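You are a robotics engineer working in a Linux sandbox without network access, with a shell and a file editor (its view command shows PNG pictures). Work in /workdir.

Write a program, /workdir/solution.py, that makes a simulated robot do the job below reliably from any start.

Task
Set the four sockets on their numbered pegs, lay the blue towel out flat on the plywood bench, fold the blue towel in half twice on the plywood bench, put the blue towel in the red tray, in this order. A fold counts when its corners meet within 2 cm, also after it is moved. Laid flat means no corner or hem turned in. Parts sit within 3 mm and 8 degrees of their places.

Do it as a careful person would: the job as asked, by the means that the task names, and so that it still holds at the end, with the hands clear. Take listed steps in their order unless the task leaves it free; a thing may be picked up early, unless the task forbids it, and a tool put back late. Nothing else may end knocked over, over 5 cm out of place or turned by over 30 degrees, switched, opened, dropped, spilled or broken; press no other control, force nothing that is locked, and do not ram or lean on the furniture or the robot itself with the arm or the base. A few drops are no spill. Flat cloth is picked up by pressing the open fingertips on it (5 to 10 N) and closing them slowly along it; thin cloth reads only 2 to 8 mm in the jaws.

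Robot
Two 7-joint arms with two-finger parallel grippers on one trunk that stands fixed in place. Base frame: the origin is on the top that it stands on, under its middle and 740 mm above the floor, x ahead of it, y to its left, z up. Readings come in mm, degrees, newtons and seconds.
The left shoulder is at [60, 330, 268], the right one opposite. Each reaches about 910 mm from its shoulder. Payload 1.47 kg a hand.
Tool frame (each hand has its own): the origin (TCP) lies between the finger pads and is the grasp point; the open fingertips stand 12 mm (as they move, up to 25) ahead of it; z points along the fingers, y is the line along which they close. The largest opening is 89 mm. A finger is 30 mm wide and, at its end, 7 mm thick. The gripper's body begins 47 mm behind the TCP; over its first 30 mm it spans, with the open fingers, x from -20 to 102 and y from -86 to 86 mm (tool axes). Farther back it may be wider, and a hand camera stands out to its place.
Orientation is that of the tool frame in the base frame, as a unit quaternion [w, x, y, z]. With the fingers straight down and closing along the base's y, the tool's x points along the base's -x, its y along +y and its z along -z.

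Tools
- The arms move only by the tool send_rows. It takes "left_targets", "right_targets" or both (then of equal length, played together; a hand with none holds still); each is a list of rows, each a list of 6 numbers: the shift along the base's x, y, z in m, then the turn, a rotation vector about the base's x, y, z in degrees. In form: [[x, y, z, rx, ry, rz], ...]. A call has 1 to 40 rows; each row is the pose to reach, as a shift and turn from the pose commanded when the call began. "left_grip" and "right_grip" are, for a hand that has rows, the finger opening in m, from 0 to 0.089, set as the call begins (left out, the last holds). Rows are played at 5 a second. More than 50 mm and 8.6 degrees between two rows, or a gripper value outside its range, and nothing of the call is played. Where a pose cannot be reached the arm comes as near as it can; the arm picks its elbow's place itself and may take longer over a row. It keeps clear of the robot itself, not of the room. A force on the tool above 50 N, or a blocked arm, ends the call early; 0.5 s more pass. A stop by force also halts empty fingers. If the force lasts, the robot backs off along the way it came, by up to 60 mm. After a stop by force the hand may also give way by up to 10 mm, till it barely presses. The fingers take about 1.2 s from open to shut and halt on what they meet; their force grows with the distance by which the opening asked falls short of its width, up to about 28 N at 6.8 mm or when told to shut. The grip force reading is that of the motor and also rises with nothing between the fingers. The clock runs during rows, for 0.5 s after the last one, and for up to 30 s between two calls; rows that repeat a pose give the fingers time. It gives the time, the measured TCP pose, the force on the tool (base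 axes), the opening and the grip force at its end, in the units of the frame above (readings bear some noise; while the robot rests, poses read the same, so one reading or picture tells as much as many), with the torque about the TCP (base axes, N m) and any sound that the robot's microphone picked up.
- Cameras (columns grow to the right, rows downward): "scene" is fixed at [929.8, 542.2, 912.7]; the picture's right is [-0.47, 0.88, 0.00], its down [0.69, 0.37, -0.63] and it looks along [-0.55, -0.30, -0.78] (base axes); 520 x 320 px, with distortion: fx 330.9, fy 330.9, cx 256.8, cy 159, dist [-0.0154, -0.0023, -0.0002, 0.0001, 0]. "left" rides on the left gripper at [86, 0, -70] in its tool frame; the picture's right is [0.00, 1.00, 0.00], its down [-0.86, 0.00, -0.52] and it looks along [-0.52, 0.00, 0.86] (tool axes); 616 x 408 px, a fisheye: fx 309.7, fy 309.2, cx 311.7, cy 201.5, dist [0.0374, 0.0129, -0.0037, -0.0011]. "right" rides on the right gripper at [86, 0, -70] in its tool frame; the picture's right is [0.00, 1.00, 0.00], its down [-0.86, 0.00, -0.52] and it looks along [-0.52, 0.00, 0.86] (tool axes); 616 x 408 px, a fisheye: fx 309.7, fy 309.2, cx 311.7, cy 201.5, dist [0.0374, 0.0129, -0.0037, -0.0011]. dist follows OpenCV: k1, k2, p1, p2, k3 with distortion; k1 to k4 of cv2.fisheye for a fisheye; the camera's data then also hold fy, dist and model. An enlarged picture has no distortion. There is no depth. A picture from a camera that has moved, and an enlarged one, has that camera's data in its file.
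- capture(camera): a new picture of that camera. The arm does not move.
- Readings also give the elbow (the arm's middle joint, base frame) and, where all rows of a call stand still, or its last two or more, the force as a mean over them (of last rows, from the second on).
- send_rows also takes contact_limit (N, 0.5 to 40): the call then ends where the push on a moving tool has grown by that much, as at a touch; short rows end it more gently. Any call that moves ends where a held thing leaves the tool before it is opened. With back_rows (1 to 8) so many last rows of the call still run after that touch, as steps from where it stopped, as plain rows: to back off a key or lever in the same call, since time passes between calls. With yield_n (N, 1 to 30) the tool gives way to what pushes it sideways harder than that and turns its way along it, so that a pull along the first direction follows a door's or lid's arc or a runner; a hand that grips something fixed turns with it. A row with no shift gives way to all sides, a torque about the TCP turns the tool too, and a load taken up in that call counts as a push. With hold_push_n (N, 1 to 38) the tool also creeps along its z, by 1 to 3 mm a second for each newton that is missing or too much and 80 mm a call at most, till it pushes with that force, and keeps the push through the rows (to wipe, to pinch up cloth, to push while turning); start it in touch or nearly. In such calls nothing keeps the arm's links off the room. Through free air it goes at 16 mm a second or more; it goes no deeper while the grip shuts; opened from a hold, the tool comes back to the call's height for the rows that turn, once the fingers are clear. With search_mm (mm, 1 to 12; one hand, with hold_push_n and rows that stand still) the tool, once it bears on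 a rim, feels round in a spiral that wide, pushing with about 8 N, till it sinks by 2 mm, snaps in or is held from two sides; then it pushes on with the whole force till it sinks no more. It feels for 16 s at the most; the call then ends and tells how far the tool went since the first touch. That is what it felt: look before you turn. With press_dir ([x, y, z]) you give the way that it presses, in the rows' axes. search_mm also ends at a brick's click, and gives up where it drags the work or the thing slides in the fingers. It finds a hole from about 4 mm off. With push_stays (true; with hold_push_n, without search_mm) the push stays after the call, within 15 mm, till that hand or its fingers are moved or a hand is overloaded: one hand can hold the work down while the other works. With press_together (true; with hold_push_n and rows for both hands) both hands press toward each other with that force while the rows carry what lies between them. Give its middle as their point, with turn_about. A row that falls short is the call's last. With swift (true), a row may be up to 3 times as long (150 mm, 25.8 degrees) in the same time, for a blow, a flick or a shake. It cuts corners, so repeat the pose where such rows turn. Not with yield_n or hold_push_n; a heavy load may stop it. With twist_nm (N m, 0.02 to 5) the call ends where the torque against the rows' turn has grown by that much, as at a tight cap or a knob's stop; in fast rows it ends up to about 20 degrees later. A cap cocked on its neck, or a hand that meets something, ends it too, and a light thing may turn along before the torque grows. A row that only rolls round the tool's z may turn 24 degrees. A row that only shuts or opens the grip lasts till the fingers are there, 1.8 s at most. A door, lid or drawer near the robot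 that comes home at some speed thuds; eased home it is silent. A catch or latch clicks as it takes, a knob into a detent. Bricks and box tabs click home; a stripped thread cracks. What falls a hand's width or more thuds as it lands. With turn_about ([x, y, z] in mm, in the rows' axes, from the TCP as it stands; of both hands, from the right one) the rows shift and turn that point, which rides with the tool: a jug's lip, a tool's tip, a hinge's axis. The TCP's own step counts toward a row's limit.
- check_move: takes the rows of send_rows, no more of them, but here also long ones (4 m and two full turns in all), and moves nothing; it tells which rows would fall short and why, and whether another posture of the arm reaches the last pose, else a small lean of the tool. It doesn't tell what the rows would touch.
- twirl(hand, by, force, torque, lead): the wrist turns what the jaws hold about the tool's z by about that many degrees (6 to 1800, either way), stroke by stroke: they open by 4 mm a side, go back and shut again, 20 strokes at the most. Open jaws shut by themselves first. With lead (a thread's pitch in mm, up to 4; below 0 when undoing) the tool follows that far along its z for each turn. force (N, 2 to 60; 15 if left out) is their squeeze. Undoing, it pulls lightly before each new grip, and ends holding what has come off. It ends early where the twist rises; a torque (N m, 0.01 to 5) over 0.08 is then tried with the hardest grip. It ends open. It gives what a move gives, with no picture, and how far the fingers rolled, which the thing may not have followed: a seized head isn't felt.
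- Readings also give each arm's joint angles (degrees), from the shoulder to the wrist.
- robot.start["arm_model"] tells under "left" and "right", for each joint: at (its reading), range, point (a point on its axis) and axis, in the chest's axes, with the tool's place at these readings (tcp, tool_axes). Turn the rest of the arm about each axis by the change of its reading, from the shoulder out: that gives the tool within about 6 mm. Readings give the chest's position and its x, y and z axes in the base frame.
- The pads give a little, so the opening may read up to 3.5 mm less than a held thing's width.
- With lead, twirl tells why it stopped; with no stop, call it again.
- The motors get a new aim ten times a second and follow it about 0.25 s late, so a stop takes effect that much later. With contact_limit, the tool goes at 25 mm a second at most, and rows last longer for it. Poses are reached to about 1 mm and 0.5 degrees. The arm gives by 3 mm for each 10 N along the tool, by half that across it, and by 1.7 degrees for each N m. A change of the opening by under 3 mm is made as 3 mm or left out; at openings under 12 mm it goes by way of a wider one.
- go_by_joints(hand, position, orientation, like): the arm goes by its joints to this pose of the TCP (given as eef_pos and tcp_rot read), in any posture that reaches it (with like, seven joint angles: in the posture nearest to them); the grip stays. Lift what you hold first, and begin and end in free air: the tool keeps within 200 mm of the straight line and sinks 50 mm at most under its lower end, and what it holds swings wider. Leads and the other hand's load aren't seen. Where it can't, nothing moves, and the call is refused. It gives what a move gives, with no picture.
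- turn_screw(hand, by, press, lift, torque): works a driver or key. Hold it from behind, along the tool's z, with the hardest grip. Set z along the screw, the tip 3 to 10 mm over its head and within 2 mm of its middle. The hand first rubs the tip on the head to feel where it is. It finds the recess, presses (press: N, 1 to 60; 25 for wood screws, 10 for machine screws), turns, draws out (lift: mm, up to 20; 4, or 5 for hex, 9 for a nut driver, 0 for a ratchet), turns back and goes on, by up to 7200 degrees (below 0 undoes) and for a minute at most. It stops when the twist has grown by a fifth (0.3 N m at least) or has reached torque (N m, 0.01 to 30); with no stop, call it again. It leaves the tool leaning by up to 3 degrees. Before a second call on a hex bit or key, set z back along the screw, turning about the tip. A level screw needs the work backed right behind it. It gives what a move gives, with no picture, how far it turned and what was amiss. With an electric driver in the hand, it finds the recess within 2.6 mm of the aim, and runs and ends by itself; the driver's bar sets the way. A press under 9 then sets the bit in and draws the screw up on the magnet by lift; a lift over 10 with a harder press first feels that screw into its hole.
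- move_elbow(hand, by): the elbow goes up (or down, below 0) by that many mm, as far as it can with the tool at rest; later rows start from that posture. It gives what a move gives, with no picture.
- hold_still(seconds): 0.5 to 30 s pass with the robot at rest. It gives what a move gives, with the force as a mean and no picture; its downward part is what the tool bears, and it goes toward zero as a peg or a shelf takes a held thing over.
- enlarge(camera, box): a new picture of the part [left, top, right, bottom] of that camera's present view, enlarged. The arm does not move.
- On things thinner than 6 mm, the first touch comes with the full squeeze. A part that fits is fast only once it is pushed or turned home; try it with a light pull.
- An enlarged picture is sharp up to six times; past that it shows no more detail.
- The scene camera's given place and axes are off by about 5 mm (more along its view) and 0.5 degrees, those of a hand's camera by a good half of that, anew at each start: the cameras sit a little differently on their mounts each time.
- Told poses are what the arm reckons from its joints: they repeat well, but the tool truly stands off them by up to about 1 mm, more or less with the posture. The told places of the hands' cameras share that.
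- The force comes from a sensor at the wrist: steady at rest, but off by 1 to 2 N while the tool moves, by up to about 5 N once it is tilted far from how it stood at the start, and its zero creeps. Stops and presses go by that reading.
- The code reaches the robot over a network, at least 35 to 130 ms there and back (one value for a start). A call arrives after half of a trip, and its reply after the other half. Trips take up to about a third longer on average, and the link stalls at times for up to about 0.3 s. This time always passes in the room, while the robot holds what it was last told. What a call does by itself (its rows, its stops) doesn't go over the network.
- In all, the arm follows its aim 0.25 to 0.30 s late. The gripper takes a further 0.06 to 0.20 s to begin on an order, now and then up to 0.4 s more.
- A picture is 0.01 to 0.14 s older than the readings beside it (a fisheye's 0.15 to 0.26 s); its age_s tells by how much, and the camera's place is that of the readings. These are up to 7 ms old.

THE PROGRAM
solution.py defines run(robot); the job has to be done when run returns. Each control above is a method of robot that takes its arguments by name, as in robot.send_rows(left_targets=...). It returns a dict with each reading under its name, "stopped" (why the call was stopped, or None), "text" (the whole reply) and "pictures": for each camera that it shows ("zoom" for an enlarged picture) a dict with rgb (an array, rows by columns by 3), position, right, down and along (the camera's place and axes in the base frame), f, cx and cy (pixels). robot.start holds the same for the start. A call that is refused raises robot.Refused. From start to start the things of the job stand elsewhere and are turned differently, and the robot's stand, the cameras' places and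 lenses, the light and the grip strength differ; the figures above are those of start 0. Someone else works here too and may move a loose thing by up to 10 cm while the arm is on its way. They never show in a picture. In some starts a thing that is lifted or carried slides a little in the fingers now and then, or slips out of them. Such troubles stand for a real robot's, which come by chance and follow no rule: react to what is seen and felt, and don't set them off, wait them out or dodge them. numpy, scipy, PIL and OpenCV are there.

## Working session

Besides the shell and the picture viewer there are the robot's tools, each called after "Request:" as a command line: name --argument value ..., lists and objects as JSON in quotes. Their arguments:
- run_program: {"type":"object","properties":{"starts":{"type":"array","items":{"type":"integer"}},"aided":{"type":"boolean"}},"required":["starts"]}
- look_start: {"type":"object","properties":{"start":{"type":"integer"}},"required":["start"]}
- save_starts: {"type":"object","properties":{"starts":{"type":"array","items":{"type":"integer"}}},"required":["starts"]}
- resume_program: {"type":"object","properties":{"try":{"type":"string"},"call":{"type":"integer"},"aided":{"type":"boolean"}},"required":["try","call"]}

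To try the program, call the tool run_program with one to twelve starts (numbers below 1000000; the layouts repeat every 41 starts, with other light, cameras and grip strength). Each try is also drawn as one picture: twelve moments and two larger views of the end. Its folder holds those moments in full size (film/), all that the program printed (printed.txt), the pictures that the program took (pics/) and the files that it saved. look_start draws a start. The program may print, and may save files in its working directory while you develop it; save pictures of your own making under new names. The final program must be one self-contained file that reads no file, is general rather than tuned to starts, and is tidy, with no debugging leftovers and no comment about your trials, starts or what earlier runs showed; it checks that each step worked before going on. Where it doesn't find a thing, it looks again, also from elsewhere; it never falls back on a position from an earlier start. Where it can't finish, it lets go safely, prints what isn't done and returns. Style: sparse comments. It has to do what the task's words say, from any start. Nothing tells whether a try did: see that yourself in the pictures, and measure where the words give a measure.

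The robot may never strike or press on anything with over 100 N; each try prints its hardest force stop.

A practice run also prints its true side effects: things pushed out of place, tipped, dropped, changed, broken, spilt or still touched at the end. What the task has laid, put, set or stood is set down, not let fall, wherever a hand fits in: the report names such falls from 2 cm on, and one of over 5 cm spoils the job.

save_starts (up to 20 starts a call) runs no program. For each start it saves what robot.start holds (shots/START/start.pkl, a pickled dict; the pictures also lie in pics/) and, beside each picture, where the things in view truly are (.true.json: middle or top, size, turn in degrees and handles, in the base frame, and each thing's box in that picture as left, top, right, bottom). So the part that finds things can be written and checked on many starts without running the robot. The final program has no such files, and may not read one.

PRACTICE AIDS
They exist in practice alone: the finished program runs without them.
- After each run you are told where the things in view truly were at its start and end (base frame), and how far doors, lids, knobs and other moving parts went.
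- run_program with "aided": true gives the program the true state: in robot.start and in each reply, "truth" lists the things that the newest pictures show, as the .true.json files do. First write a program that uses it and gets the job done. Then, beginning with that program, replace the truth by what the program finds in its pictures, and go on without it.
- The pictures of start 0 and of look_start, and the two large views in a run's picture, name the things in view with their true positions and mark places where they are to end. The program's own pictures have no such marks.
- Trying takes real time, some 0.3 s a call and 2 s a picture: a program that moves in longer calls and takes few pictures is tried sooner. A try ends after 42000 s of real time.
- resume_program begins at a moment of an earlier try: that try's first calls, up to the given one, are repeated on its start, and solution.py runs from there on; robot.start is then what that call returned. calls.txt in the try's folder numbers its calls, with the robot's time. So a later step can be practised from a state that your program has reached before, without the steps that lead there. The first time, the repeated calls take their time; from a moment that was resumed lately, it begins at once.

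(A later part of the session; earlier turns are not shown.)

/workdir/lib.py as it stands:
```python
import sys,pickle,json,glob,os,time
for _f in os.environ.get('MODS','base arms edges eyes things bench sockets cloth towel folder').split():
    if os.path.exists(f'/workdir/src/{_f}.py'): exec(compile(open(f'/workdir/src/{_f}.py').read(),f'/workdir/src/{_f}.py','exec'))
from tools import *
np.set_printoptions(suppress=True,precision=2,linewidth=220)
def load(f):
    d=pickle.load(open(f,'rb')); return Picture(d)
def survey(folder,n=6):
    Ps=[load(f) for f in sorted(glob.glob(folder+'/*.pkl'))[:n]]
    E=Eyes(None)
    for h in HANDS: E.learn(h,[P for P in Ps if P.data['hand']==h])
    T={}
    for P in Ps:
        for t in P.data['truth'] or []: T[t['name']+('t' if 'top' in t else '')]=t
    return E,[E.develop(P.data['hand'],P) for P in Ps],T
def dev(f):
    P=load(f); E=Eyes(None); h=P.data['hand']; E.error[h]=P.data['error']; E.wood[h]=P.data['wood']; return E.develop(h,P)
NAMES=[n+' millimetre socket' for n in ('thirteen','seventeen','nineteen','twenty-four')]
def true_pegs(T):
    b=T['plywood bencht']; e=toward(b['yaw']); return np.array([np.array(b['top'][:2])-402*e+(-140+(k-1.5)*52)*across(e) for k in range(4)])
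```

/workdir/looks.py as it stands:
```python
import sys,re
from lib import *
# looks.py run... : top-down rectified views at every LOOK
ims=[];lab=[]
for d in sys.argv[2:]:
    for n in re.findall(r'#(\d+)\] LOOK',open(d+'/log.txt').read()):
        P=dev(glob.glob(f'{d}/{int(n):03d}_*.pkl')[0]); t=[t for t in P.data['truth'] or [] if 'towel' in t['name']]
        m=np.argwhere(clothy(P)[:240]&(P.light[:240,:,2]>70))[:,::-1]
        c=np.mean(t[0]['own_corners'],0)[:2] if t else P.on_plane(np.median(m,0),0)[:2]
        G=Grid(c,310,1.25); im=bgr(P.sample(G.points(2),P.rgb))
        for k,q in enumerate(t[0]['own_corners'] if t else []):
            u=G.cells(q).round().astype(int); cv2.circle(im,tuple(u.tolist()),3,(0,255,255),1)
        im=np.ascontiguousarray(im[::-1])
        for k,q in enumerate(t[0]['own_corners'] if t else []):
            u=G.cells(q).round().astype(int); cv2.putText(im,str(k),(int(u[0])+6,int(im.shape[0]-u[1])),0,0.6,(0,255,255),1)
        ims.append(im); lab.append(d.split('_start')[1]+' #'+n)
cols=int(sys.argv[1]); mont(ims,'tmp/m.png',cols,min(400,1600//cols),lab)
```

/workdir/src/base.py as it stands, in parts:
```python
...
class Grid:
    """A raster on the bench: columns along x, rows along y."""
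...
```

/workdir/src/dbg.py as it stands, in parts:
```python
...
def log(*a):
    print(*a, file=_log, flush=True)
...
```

Request:
run_program --starts '[3,7,21,2,0,1,13,6,38,12,17,26]' --aided true

```text
start 3: the program ran to its end; ended at 941 s after 563 calls; force stops 0; side effects: none; picture: runs/051_start3/film.png
truly, at the start (base frame, mm): thirteen millimetre socket middle [334.0, -87.0, 19.0], turned -30.0 degrees; seventeen millimetre socket middle [231.0, 64.0, 19.0], turned 93.0 degrees; nineteen millimetre socket middle [351.0, 40.0, 19.0], turned 35.0 degrees; twenty-four millimetre socket middle [140.0, -26.0, 19.0], turned 165.0 degrees; blue towel middle [390.0, 137.0, 18.0], its own corners [[348.0, 77.0, 3.0], [497.0, 156.0, 1.0], [451.0, 201.0, 21.0], [238.0, 85.0, 1.0]], 24% lying open; plywood bench top [318.0, 247.0, 0.0], turned 45.0 degrees; red tray top [616.0, 393.0, 4.0], turned 26.0 degrees; red tray middle [616.0, 393.0, 15.0], turned 26.0 degrees
truly, at the end (base frame, mm): thirteen millimetre socket middle [188.0, -191.0, 31.0], turned -46.0 degrees; seventeen millimetre socket middle [152.0, -154.0, 31.0], turned 135.0 degrees; nineteen millimetre socket middle [115.0, -117.0, 31.0], turned 45.0 degrees; twenty-four millimetre socket middle [78.0, -80.0, 31.0], turned 135.0 degrees; blue towel middle [332.0, 74.0, 2.0], its own corners [[360.0, 330.0, 9.0], [81.0, 0.0, 1.0], [297.0, -193.0, 2.0], [562.0, 150.0, 1.0]], 97% lying open; plywood bench top [318.0, 247.0, 0.0], turned 45.0 degrees; red tray top [616.0, 393.0, 4.0], turned 26.0 degrees; red tray middle [616.0, 393.0, 15.0], turned 26.0 degrees
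TROUBLE late

start 7: the program ran to its end; ended at 917 s after 540 calls; force stops 0; side effects: none; picture: runs/051_start7/film.png
truly, at the start (base frame, mm): thirteen millimetre socket middle [75.0, 16.0, 19.0], turned 43.0 degrees; seventeen millimetre socket middle [285.0, -185.0, 19.0], turned -86.0 degrees; nineteen millimetre socket middle [129.0, 147.0, 19.0], turned 145.0 degrees; twenty-four millimetre socket middle [236.0, -88.0, 19.0], turned -150.0 degrees; blue towel middle [381.0, 144.0, 16.0], its own corners [[342.0, 88.0, 1.0], [489.0, 168.0, 1.0], [450.0, 202.0, 24.0], [233.0, 94.0, 1.0]], 26% lying open; plywood bench top [318.0, 247.0, 0.0], turned 45.0 degrees; red tray top [602.0, 400.0, 4.0], turned 60.0 degrees; red tray middle [602.0, 400.0, 15.0], turned 60.0 degrees
truly, at the end (base frame, mm): thirteen millimetre socket middle [189.0, -191.0, 31.0], turned 45.0 degrees; seventeen millimetre socket middle [152.0, -154.0, 31.0], turned -45.0 degrees; nineteen millimetre socket middle [115.0, -117.0, 31.0], turned -136.0 degrees; twenty-four millimetre socket middle [78.0, -80.0, 31.0], turned -135.0 degrees; blue towel middle [335.0, 99.0, 2.0], its own corners [[301.0, -166.0, 1.0], [530.0, 158.0, 1.0], [323.0, 312.0, 3.0], [149.0, 32.0, 1.0]], 90% lying open; plywood bench top [318.0, 247.0, 0.0], turned 45.0 degrees; red tray top [602.0, 400.0, 4.0], turned 60.0 degrees; red tray middle [602.0, 400.0, 15.0], turned 60.0 degrees
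TROUBLE late

start 21: the program ran to its end; ended at 927 s after 592 calls; force stops 0; side effects: none; picture: runs/051_start21/film.png
truly, at the start (base frame, mm): thirteen millimetre socket middle [201.0, -143.0, 19.0], turned -180.0 degrees; seventeen millimetre socket middle [111.0, -35.0, 19.0], turned -163.0 degrees; nineteen millimetre socket middle [179.0, -80.0, 19.0], turned 21.0 degrees; twenty-four millimetre socket middle [3.0, -168.0, 19.0], turned 146.0 degrees; blue towel middle [233.0, 107.0, 15.0], its own corners [[260.0, 45.0, 1.0], [274.0, 206.0, 1.0], [219.0, 193.0, 26.0], [201.0, -44.0, 1.0]], 26% lying open; plywood bench top [150.0, 100.0, 0.0], turned 90.0 degrees; red tray top [193.0, 534.0, 4.0], turned 83.0 degrees
truly, at the end (base frame, mm): thirteen millimetre socket middle [368.0, -302.0, 31.0], turned 88.0 degrees; seventeen millimetre socket middle [316.0, -302.0, 31.0], turned 179.0 degrees; nineteen millimetre socket middle [265.0, -302.0, 31.0], turned 180.0 degrees; twenty-four millimetre socket middle [212.0, -302.0, 31.0], turned 91.0 degrees; blue towel middle [398.0, 1.0, 4.0], its own corners [[459.0, 259.0, 1.0], [234.0, -79.0, 1.0], [407.0, -265.0, 11.0], [259.0, 103.0, 5.0]], 59% lying open; plywood bench top [150.0, 100.0, 0.0], turned 90.0 degrees; red tray top [193.0, 534.0, 4.0], turned 83.0 degrees; red tray middle [193.0, 534.0, 15.0], turned 83.0 degrees
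TROUBLE late

start 2: the program ran to its end; ended at 434 s after 325 calls; force stops 0; side effects: none; picture: runs/051_start2/film.png
truly, at the start (base frame, mm): thirteen millimetre socket middle [350.0, 121.0, 19.0], turned 144.0 degrees; seventeen millimetre socket middle [129.0, 98.0, 19.0], turned 173.0 degrees; nineteen millimetre socket middle [217.0, -82.0, 19.0], turned 142.0 degrees; twenty-four millimetre socket middle [267.0, -21.0, 19.0], turned 171.0 degrees; blue towel middle [246.0, -216.0, 15.0], its own corners [[253.0, -162.0, 1.0], [166.0, -295.0, 1.0], [230.0, -305.0, 19.0], [325.0, -88.0, 1.0]], 26% lying open; plywood bench top [300.0, -250.0, 0.0], turned -90.0 degrees; red tray top [208.0, -663.0, 4.0], turned -92.0 degrees; red tray middle [208.0, -663.0, 15.0], turned -92.0 degrees
truly, at the end (base frame, mm): thirteen millimetre socket middle [82.0, 152.0, 31.0], turned 91.0 degrees; seventeen millimetre socket middle [134.0, 152.0, 31.0], turned -180.0 degrees; nineteen millimetre socket middle [186.0, 152.0, 31.0], turned -180.0 degrees; twenty-four millimetre socket middle [238.0, 152.0, 31.0], turned 90.0 degrees; blue towel middle [332.0, -102.0, 2.0], its own corners [[311.0, 167.0, 1.0], [106.0, -237.0, 3.0], [343.0, -344.0, 1.0], [564.0, 19.0, 1.0]], 94% lying open; plywood bench top [300.0, -250.0, 0.0], turned -90.0 degrees; red tray top [208.0, -663.0, 4.0], turned -92.0 degrees; red tray middle [208.0, -663.0, 15.0], turned -92.0 degrees
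TROUBLE the towel is not laid out and folded

start 0: the program ran to its end; ended at 966 s after 587 calls; force stops 2, the hardest at 59 N; side effects: none; picture: runs/051_start0/film.png
truly, at the start (base frame, mm): thirteen millimetre socket middle [221.0, 5.0, 19.0], turned 171.0 degrees; seventeen millimetre socket middle [188.0, -43.0, 19.0], turned -121.0 degrees; nineteen millimetre socket middle [294.0, -32.0, 19.0], turned 137.0 degrees; twenty-four millimetre socket middle [128.0, 136.0, 19.0], turned -59.0 degrees; blue towel middle [443.0, 139.0, 16.0], its own corners [[408.0, 83.0, 1.0], [549.0, 162.0, 1.0], [514.0, 208.0, 23.0], [303.0, 75.0, 1.0]], 28% lying open; plywood bench top [318.0, 247.0, 0.0], turned 45.0 degrees; red tray top [542.0, 450.0, 4.0], turned 56.0 degrees; red tray middle [542.0, 450.0, 15.0], turned 56.0 degrees
truly, at the end (base frame, mm): thirteen millimetre socket middle [188.0, -191.0, 31.0], turned 135.0 degrees; seventeen millimetre socket middle [152.0, -154.0, 31.0], turned -135.0 degrees; nineteen millimetre socket middle [114.0, -117.0, 31.0], turned 136.0 degrees; twenty-four millimetre socket middle [78.0, -81.0, 31.0], turned 47.0 degrees; blue towel middle [429.0, 348.0, 17.0], its own corners [[478.0, 399.0, 19.0], [408.0, 287.0, 1.0], [461.0, 204.0, 1.0], [358.0, 376.0, 20.0]], 25% lying open; plywood bench top [318.0, 247.0, 0.0], turned 45.0 degrees; red tray top [542.0, 450.0, 4.0], turned 56.0 degrees; red tray middle [542.0, 450.0, 15.0], turned 56.0 degrees
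TROUBLE the towel is not laid out and folded

start 1: the program ran to its end; ended at 916 s after 547 calls; force stops 1, the hardest at 65 N; side effects: none; picture: runs/051_start1/film.png
truly, at the start (base frame, mm): thirteen millimetre socket middle [214.0, 53.0, 19.0], turned 105.0 degrees; seventeen millimetre socket middle [307.0, 3.0, 19.0], turned -24.0 degrees; nineteen millimetre socket middle [269.0, -128.0, 19.0], turned 45.0 degrees; twenty-four millimetre socket middle [165.0, 97.0, 19.0], turned -89.0 degrees; blue towel middle [378.0, 228.0, 15.0], its own corners [[322.0, 214.0, 1.0], [474.0, 193.0, 1.0], [456.0, 256.0, 13.0], [237.0, 257.0, 1.0]], 25% lying open; plywood bench top [318.0, 247.0, 0.0], turned 45.0 degrees; red tray top [630.0, 457.0, 4.0], turned 27.0 degrees; red tray middle [630.0, 457.0, 15.0], turned 27.0 degrees
truly, at the end (base frame, mm): thirteen millimetre socket middle [189.0, -191.0, 31.0], turned 134.0 degrees; seventeen millimetre socket middle [151.0, -154.0, 31.0], turned -44.0 degrees; nineteen millimetre socket middle [115.0, -117.0, 31.0], turned 135.0 degrees; twenty-four millimetre socket middle [78.0, -80.0, 31.0], turned -45.0 degrees; blue towel middle [375.0, 126.0, 16.0], its own corners [[349.0, 242.0, 10.0], [353.0, 177.0, 36.0], [445.0, 188.0, 1.0], [295.0, 83.0, 4.0]], 21% lying open; plywood bench top [318.0, 247.0, 0.0], turned 45.0 degrees; red tray top [630.0, 457.0, 4.0], turned 27.0 degrees; red tray middle [630.0, 457.0, 15.0], turned 27.0 degrees
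TROUBLE late

start 13: the program ran to its end; ended at 942 s after 569 calls; force stops 0; side effects: none; picture: runs/051_start13/film.png
truly, at the start (base frame, mm): thirteen millimetre socket middle [444.0, -233.0, 19.0], turned 101.0 degrees; seventeen millimetre socket middle [431.0, -165.0, 19.0], turned -53.0 degrees; nineteen millimetre socket middle [367.0, -175.0, 19.0], turned -102.0 degrees; twenty-four millimetre socket middle [262.0, -132.0, 19.0], turned -151.0 degrees; blue towel middle [294.0, 134.0, 15.0], its own corners [[261.0, 77.0, 2.0], [385.0, 172.0, 1.0], [333.0, 204.0, 15.0], [176.0, 36.0, 1.0]], 25% lying open; plywood bench top [150.0, 100.0, 0.0], turned 90.0 degrees; red tray top [254.0, 539.0, 4.0], turned 78.0 degrees; red tray middle [254.0, 539.0, 15.0], turned 78.0 degrees
truly, at the end (base frame, mm): thirteen millimetre socket middle [369.0, -302.0, 31.0], turned 90.0 degrees; seventeen millimetre socket middle [317.0, -302.0, 31.0], turned -90.0 degrees; nineteen millimetre socket middle [264.0, -302.0, 31.0], turned -89.0 degrees; twenty-four millimetre socket middle [213.0, -302.0, 31.0], turned -179.0 degrees; blue towel middle [350.0, 1.0, 3.0], its own corners [[255.0, -244.0, 1.0], [226.0, 165.0, 1.0], [381.0, 220.0, 9.0], [459.0, -182.0, 13.0]], 78% lying open; plywood bench top [150.0, 100.0, 0.0], turned 90.0 degrees; red tray top [254.0, 539.0, 4.0], turned 78.0 degrees; red tray middle [254.0, 539.0, 15.0], turned 78.0 degrees
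TROUBLE late

start 6: the program ran to its end; ended at 930 s after 532 calls; force stops 0; side effects: none; picture: runs/051_start6/film.png
truly, at the start (base frame, mm): thirteen millimetre socket middle [365.0, -336.0, 19.0], turned 96.0 degrees; seventeen millimetre socket middle [238.0, -214.0, 19.0], turned -151.0 degrees; nineteen millimetre socket middle [218.0, -300.0, 19.0], turned 18.0 degrees; twenty-four millimetre socket middle [442.0, -166.0, 19.0], turned -63.0 degrees; blue towel middle [300.0, 21.0, 16.0], its own corners [[304.0, -41.0, 1.0], [362.0, 112.0, 1.0], [295.0, 125.0, 24.0], [248.0, -133.0, 1.0]], 25% lying open; plywood bench top [150.0, 0.0, 0.0], turned 90.0 degrees; red tray top [308.0, 428.0, 4.0], turned 98.0 degrees
truly, at the end (base frame, mm): thirteen millimetre socket middle [369.0, -402.0, 31.0], turned 90.0 degrees; seventeen millimetre socket middle [317.0, -401.0, 31.0], turned 180.0 degrees; nineteen millimetre socket middle [265.0, -402.0, 31.0], turned 0.0 degrees; twenty-four millimetre socket middle [213.0, -402.0, 31.0], turned -91.0 degrees; blue towel middle [319.0, -8.0, 4.0], its own corners [[431.0, -206.0, 6.0], [348.0, 182.0, 26.0], [156.0, 172.0, 1.0], [227.0, -243.0, 6.0]], 78% lying open; plywood bench top [150.0, 0.0, 0.0], turned 90.0 degrees; red tray top [308.0, 428.0, 4.0], turned 98.0 degrees; red tray middle [308.0, 428.0, 15.0], turned 98.0 degrees
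TROUBLE late

start 38: the program ran to its end; ended at 934 s after 551 calls; force stops 0; side effects: none; picture: runs/051_start38/film.png
truly, at the start (base frame, mm): thirteen millimetre socket middle [116.0, -76.0, 19.0], turned -174.0 degrees; seventeen millimetre socket middle [322.0, -5.0, 19.0], turned 149.0 degrees; nineteen millimetre socket middle [364.0, 129.0, 19.0], turned 113.0 degrees; twenty-four millimetre socket middle [214.0, -84.0, 19.0], turned -21.0 degrees; blue towel middle [248.0, -260.0, 16.0], its own corners [[258.0, -214.0, 1.0], [170.0, -339.0, 1.0], [242.0, -360.0, 14.0], [343.0, -119.0, 1.0]], 27% lying open; plywood bench top [300.0, -250.0, 0.0], turned -90.0 degrees; red tray top [216.0, -684.0, 4.0], turned -114.0 degrees
truly, at the end (base frame, mm): thirteen millimetre socket middle [82.0, 152.0, 31.0], turned 90.0 degrees; seventeen millimetre socket middle [134.0, 152.0, 31.0], turned 179.0 degrees; nineteen millimetre socket middle [186.0, 152.0, 31.0], turned 91.0 degrees; twenty-four millimetre socket middle [238.0, 152.0, 31.0], turned 0.0 degrees; blue towel middle [324.0, -97.0, 4.0], its own corners [[537.0, 34.0, 2.0], [321.0, -332.0, 1.0], [123.0, -213.0, 6.0], [308.0, 154.0, 7.0]], 88% lying open; plywood bench top [300.0, -250.0, 0.0], turned -90.0 degrees; red tray top [216.0, -684.0, 4.0], turned -114.0 degrees; red tray middle [216.0, -684.0, 15.0], turned -114.0 degrees
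TROUBLE late

start 12: the program ran to its end; ended at 746 s after 510 calls; force stops 1, the hardest at 68 N; side effects: none; picture: runs/051_start12/film.png
truly, at the start (base frame, mm): thirteen millimetre socket middle [83.0, 152.0, 19.0], turned -66.0 degrees; seventeen millimetre socket middle [284.0, 19.0, 19.0], turned 42.0 degrees; nineteen millimetre socket middle [172.0, -24.0, 19.0], turned 4.0 degrees; twenty-four millimetre socket middle [104.0, -234.0, 19.0], turned -85.0 degrees; blue towel middle [453.0, 164.0, 20.0], its own corners [[422.0, 130.0, 1.0], [567.0, 170.0, 1.0], [521.0, 231.0, 13.0], [301.0, 167.0, 1.0]], 26% lying open; plywood bench top [318.0, 247.0, 0.0], turned 45.0 degrees; red tray top [655.0, 463.0, 4.0], turned 50.0 degrees; red tray middle [655.0, 463.0, 15.0], turned 50.0 degrees
truly, at the end (base frame, mm): thirteen millimetre socket middle [188.0, -191.0, 31.0], turned 44.0 degrees; seventeen millimetre socket middle [151.0, -154.0, 31.0], turned 46.0 degrees; nineteen millimetre socket middle [115.0, -117.0, 31.0], turned 45.0 degrees; twenty-four millimetre socket middle [78.0, -81.0, 31.0], turned -135.0 degrees; blue towel middle [349.0, -129.0, 22.0], its own corners [[316.0, -148.0, 1.0], [309.0, -130.0, 14.0], [413.0, -85.0, 23.0], [299.0, -157.0, 1.0]], 14% lying open; plywood bench top [318.0, 247.0, 0.0], turned 45.0 degrees; red tray top [655.0, 463.0, 4.0], turned 50.0 degrees
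TROUBLE the towel is not laid out and folded

start 17: the program ran to its end; ended at 947 s after 566 calls; force stops 0; side effects: none; picture: runs/051_start17/film.png
truly, at the start (base frame, mm): thirteen millimetre socket middle [343.0, -196.0, 19.0], turned -128.0 degrees; seventeen millimetre socket middle [368.0, -134.0, 19.0], turned 174.0 degrees; nineteen millimetre socket middle [84.0, -220.0, 19.0], turned 65.0 degrees; twenty-four millimetre socket middle [267.0, -134.0, 19.0], turned -107.0 degrees; blue towel middle [312.0, 106.0, 16.0], its own corners [[297.0, 49.0, 1.0], [398.0, 173.0, 1.0], [345.0, 195.0, 23.0], [218.0, 18.0, 1.0]], 24% lying open; plywood bench top [150.0, 100.0, 0.0], turned 90.0 degrees; red tray top [301.0, 484.0, 4.0], turned 102.0 degrees
truly, at the end (base frame, mm): thirteen millimetre socket middle [369.0, -302.0, 31.0], turned 180.0 degrees; seventeen millimetre socket middle [317.0, -302.0, 31.0], turned -180.0 degrees; nineteen millimetre socket middle [265.0, -302.0, 31.0], turned -180.0 degrees; twenty-four millimetre socket middle [213.0, -302.0, 31.0], turned -91.0 degrees; blue towel middle [341.0, 0.0, 2.0], its own corners [[253.0, -250.0, 1.0], [171.0, 195.0, 1.0], [367.0, 215.0, 10.0], [439.0, -190.0, 14.0]], 83% lying open; plywood bench top [150.0, 100.0, 0.0], turned 90.0 degrees; red tray top [301.0, 484.0, 4.0], turned 102.0 degrees; red tray middle [301.0, 484.0, 15.0], turned 102.0 degrees
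TROUBLE late

start 26: the program ran to its end; ended at 901 s after 546 calls; force stops 0; side effects: none; picture: runs/051_start26/film.png
truly, at the start (base frame, mm): thirteen millimetre socket middle [246.0, -100.0, 19.0], turned -169.0 degrees; seventeen millimetre socket middle [337.0, -109.0, 19.0], turned 137.0 degrees; nineteen millimetre socket middle [386.0, -59.0, 19.0], turned -32.0 degrees; twenty-four millimetre socket middle [237.0, -263.0, 19.0], turned -83.0 degrees; blue towel middle [383.0, 191.0, 23.0], its own corners [[370.0, 143.0, 1.0], [486.0, 238.0, 1.0], [435.0, 260.0, 23.0], [237.0, 141.0, 1.0]], 25% lying open; plywood bench top [318.0, 247.0, 0.0], turned 45.0 degrees; red tray top [639.0, 459.0, 4.0], turned 40.0 degrees; red tray middle [639.0, 459.0, 15.0], turned 40.0 degrees
truly, at the end (base frame, mm): thirteen millimetre socket middle [188.0, -191.0, 31.0], turned -134.0 degrees; seventeen millimetre socket middle [152.0, -154.0, 31.0], turned 135.0 degrees; nineteen millimetre socket middle [115.0, -117.0, 31.0], turned -45.0 degrees; twenty-four millimetre socket middle [78.0, -81.0, 31.0], turned -134.0 degrees; blue towel middle [361.0, 65.0, 2.0], its own corners [[318.0, -188.0, 5.0], [602.0, 131.0, 15.0], [397.0, 334.0, 2.0], [114.0, -13.0, 17.0]], 95% lying open; plywood bench top [318.0, 247.0, 0.0], turned 45.0 degrees; red tray top [639.0, 459.0, 4.0], turned 40.0 degrees; red tray middle [639.0, 459.0, 15.0], turned 40.0 degrees
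TROUBLE late
```

```bash
cd /workdir && cat > sum.py <<'E'
import sys,re,glob
# sum.py run-prefix : one line per run of the steps and looks
for d in sorted(sum((glob.glob(f'runs/{a}*') for a in sys.argv[1:]),[])):
    out=[]; L=open(d+'/log.txt').read().split('\n')
    for i,l in enumerate(L):
        m=re.search(r'#(\d+)\] LOOK Sheet\(area ([\d.]+).*misfit \[(\d+), (\d+), (\d+)\]',l)
        if m:
            g=re.search(r'\]\] ([\d.]+) ([\d.]+) 01.*\[(.*)\]',L[i+1]); mis=min(map(int,m.groups()[2:]))
            gs=[int(x) for x in g.group(3).split(',')] if g else []
            out.append(f"#{m.group(1)}:{float(m.group(2)):.0f}%"+(f"/m{mis}" if mis<30 else "")+(f"/g{[x for x in gs if x<70]}".replace(' ','') if mis<22 and any(x<70 for x in gs) else ""))
        elif 'STEP' in l:
            s=l.split('STEP ')[1]
            if not out or out[-1]!=s: out.append(s if 'sockets' not in s else 'S@'+l[1:].split('.')[0])
        elif 'TROUBLE' in l: out.append('!'+l.split('TROUBLE')[1].split(':',1)[-1].strip().replace('the towel','T')[:48]+'!')
        elif l.startswith('END'): out.append(l)
    print(d[5:], ' '.join(out)); print()
E
python3 sum.py 051
```

```text
051_start0 S@125 #26:28% gather #30:63% spread #33:96%/m12 pat #34:96%/m11 fold #37:50%/m5/g[3,9] fold #40:26%/m8/g[2,30,5,33,33,5] stow #44:26% gather !a move was cut short: stopped in row 6 (left han! #47:15% gather !T does not lie as expected! #49:15% gather !T does not lie as expected! #51:15% gather !T does not lie as expected! #53:15% gather !T does not lie as expected! #55:15% gather !T does not lie as expected! #57:15% gather !T does not lie as expected! #59:15% gather !T does not lie as expected! #61:15% gather !T does not lie as expected! #63:15% gather !T does not lie as expected! #65:15% gather !T is not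 in sight! #68:15% gather #72:53% gather !T is out of reach! #75:16% gather #79:51% gather !the pinch is empty! #81:52% gather !end T is not laid out and folded! END 965.8

051_start1 S@108 #26:24% gather #30:56% spread #33:56% spread #36:50% gather !T is out of reach! #39:17% gather !T is not in sight! #42:20% gather #46:50% gather !a move was cut short: left hand out of reach, ap! #50:20% gather #54:28% gather #58:50% gather #62:55% spread #65:58% spread !the pinch is empty! #68:58% spread !T slipped! !end late! END 916.1

051_start12 S@160 #29:26% gather #33:48% gather !the pinch is empty! #35:49% gather !the pinch is empty! #37:50% gather !the pinch is empty! #39:51% gather !the pinch is empty! #41:51% gather !a move was cut short: stopped in row 8 (right ha! #46:19% gather !T is out of reach! #50:14% gather !the fingers met nothing! #52:14% gather !the fingers met nothing! #54:14% gather !the fingers met nothing! #56:14% gather !the fingers met nothing! #58:14% gather !the fingers met nothing! #60:14% gather !the fingers met nothing! #62:14% gather !the fingers met nothing! #64:14% gather !the fingers met nothing! #66:14% gather !the fingers met nothing! #68:14% gather !the fingers met nothing! #70:14% gather !the fingers met nothing! #72:14% gather !the fingers met nothing! #74:14% gather !the fingers met nothing! #76:14% gather !the fingers met nothing! #78:14% gather !the fingers met nothing! !end T is not laid out and folded! END 746.1

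051_start13 S@140 #32:25% gather #36:58% spread #39:74% spread #42:76% spread #45:79% spread #48:80% spread #51:83% spread #54:81% spread #57:82% spread #60:82% spread #63:83% spread #66:81% spread #69:79% spread #72:82% spread !end late! END 941.9

051_start17 S@184 #34:24% gather #38:38% gather #42:61% spread #45:74% spread #48:82% spread #51:82% spread #54:80% spread #57:81% spread #60:82% spread #63:82% spread #66:83% spread #69:82% spread #72:82% spread !end late! END 946.6

051_start2 !no way to the socket! !no way to the socket! !no way to the socket! S@173 #34:26% gather #38:64% spread #41:90% spread #44:93% spread !T is out of reach! #45:93% spread !T is out of reach! #46:93% spread !T is out of reach! #47:93% spread !T is out of reach! #48:93% spread !T is out of reach! #49:93% spread !T is out of reach! #50:93% spread !T is out of reach! #51:93% spread !T is out of reach! #52:93% spread !T is out of reach! #53:93% spread !T is out of reach! #54:93% spread !T is out of reach! #55:93% spread !T is out of reach! #56:93% spread !T is out of reach! #57:93% spread !T is out of reach! #58:93% spread !T is out of reach! #59:93% spread !T is out of reach! #60:93% spread !T is out of reach! #61:93% spread !T is out of reach! #62:93% spread !T is out of reach! !end T is not laid out and folded! END 434.1

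051_start21 !no way to the socket! !no way to the socket! !no way to the socket! !no way to the socket! !no way to the socket! S@325 #52:25% gather #56:34% gather #60:58% spread #63:81% spread #66:80% spread #69:78% spread !T slipped! #72:32% gather !the pinch is empty! #76:21% gather !the pinch is empty! #78:22% gather !T slipped! #80:22% gather !end late! END 927.2

051_start26 S@124 #29:24% gather #33:64% spread #36:94% spread #39:96% spread #42:94% spread #45:96% spread !the pinch is empty! #48:95% spread #51:92% spread #54:87% spread #57:78% spread #60:85% spread !the pinch is empty! #63:85% spread #66:79% spread #69:96%/m22 spread !end late! END 900.6

051_start3 S@125 #28:24% gather #32:50% gather !the pinch is empty! #34:51% gather !the pinch is empty! #36:52% gather !the pinch is empty! #38:53% gather !the pinch is empty! #40:53% spread #43:53% spread #46:95%/m22 spread #49:97%/m15 spread #52:98%/m12 pat #53:98%/m12 fold #56:51%/m5/g[14,4] fold #60:34% gather !T is out of reach! #64:22% gather #68:56% spread #71:95% spread !end late! END 941.2

051_start38 S@134 #29:26% gather !a move was cut short: left hand out of reach, ap! #31:26% gather !a move was cut short: left hand out of reach, ap! #33:26% gather !a move was cut short: left hand out of reach, ap! #35:26% gather !a move was cut short: left hand out of reach, ap! #37:26% gather #42:56% spread #45:58% gather #49:53% gather !the pinch is empty! #53:22% gather #57:60% spread #60:54% spread !T does not lie as expected! #63:56% spread !there is no room for T! #66:41% gather #70:80% spread #73:91% spread !end late! END 934.0

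051_start6 S@110 #26:24% gather #30:49% gather #34:63% spread #37:67% spread #40:71% spread #43:68% spread #46:75% spread #49:77% spread #52:77% spread #55:80% spread #58:86% spread #61:78% spread #64:82% spread #67:84% spread !a move was cut short: stopped in row 3 (right ha! !end late! END 929.9

051_start7 S@159 #28:25% gather #32:66% spread #35:93% spread !the pinch is empty! #38:94% spread #41:90% spread #44:87% spread #47:83% spread #50:88% spread #53:89% spread !the pinch is empty! #56:89% spread #59:89% spread #62:90% spread #65:95% spread !end late! END 917.1
```

```bash
cd /workdir && python3 looks.py 5 runs/051_start13 && cp tmp/m.png tmp/a.png && python3 looks.py 5 runs/051_start26 && cp tmp/m.png tmp/b.png
```

```text
(no output)
```

View /workdir/tmp/a.png

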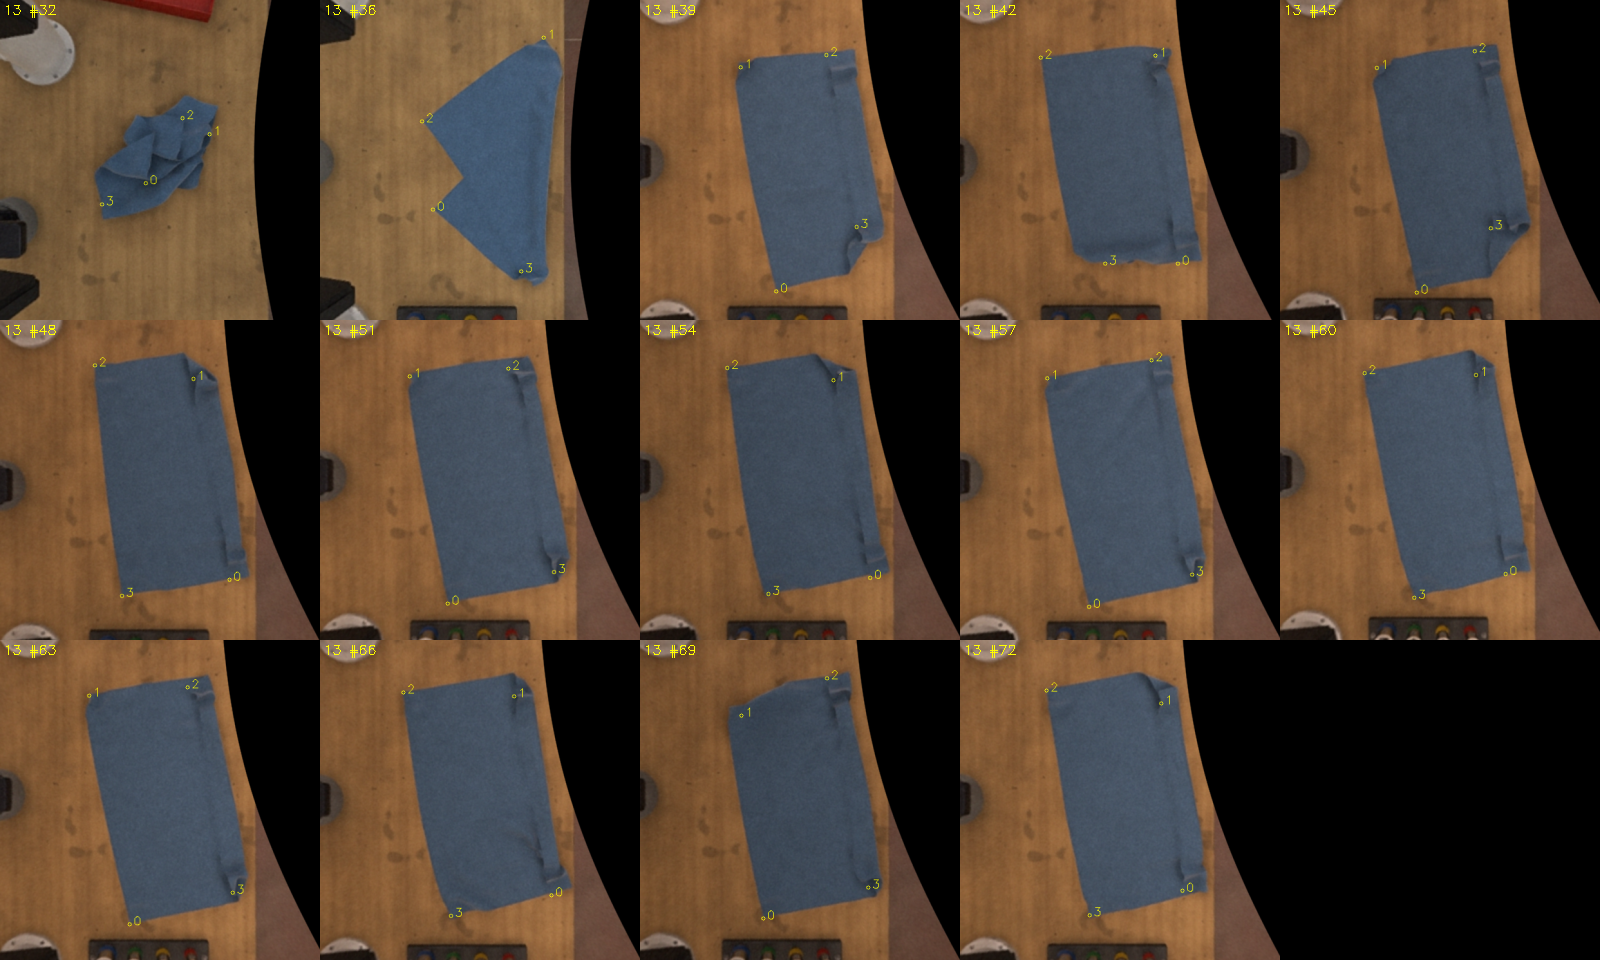

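View /workdir/tmp/b.png

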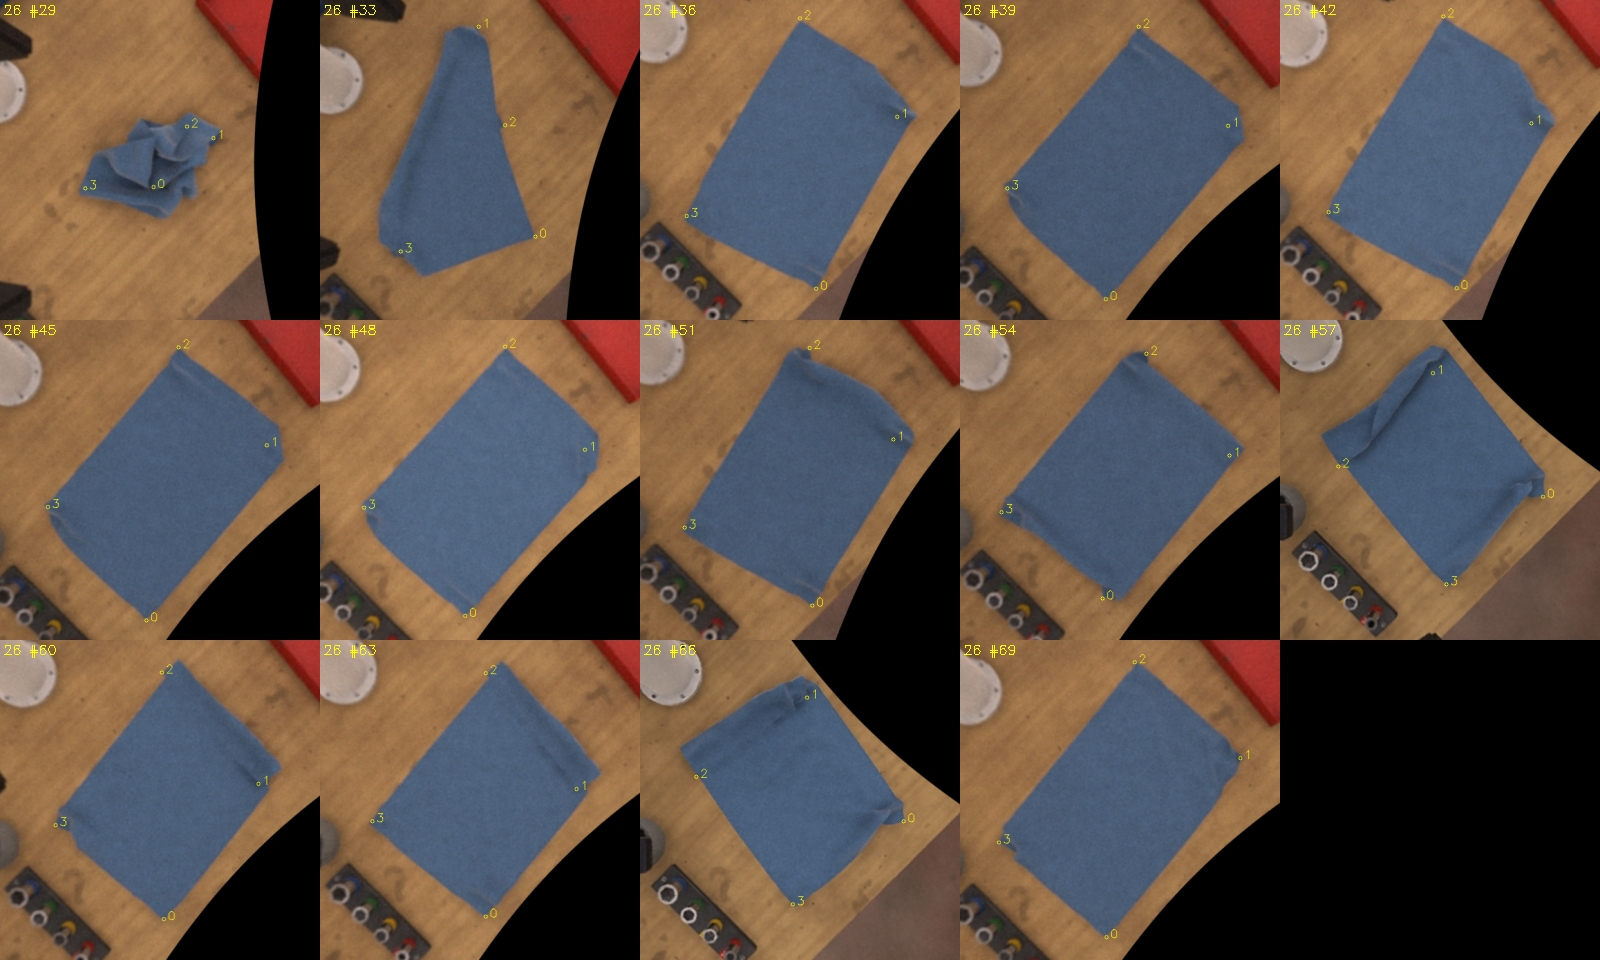

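```bash
cd /workdir && python3 - <<'E'
import re
s=open('looks.py').read()
s=s.replace("for d in sys.argv[2:]:\n    for n in re.findall(r'#(\\d+)\\] LOOK',open(d+'/log.txt').read()):","for d in sys.argv[2:]:\n    d,_,sel=d.partition(':'); d=d if d.startswith('runs') else 'runs/'+d.replace('_','_start')\n    for n in (sel.split(',') if sel else re.findall(r'#(\\d+)\\] LOOK',open(d+'/log.txt').read())):")
s=s.replace("G=Grid(c,310,1.25)","H=float(os.environ.get('H',310)); G=Grid(c,H,H/248)").replace("import sys,re","import sys,re,os")
open('looks.py','w').write(s)
E
python3 looks.py 6 051_0:30,33,34,37,40,44 051_3:32,40,43,52,56,60 051_12:33,41 051_1:30,33,36 051_17:38 051_2:38,41,44 051_7:32,35 051_38:42
```

```text
(no output)
```

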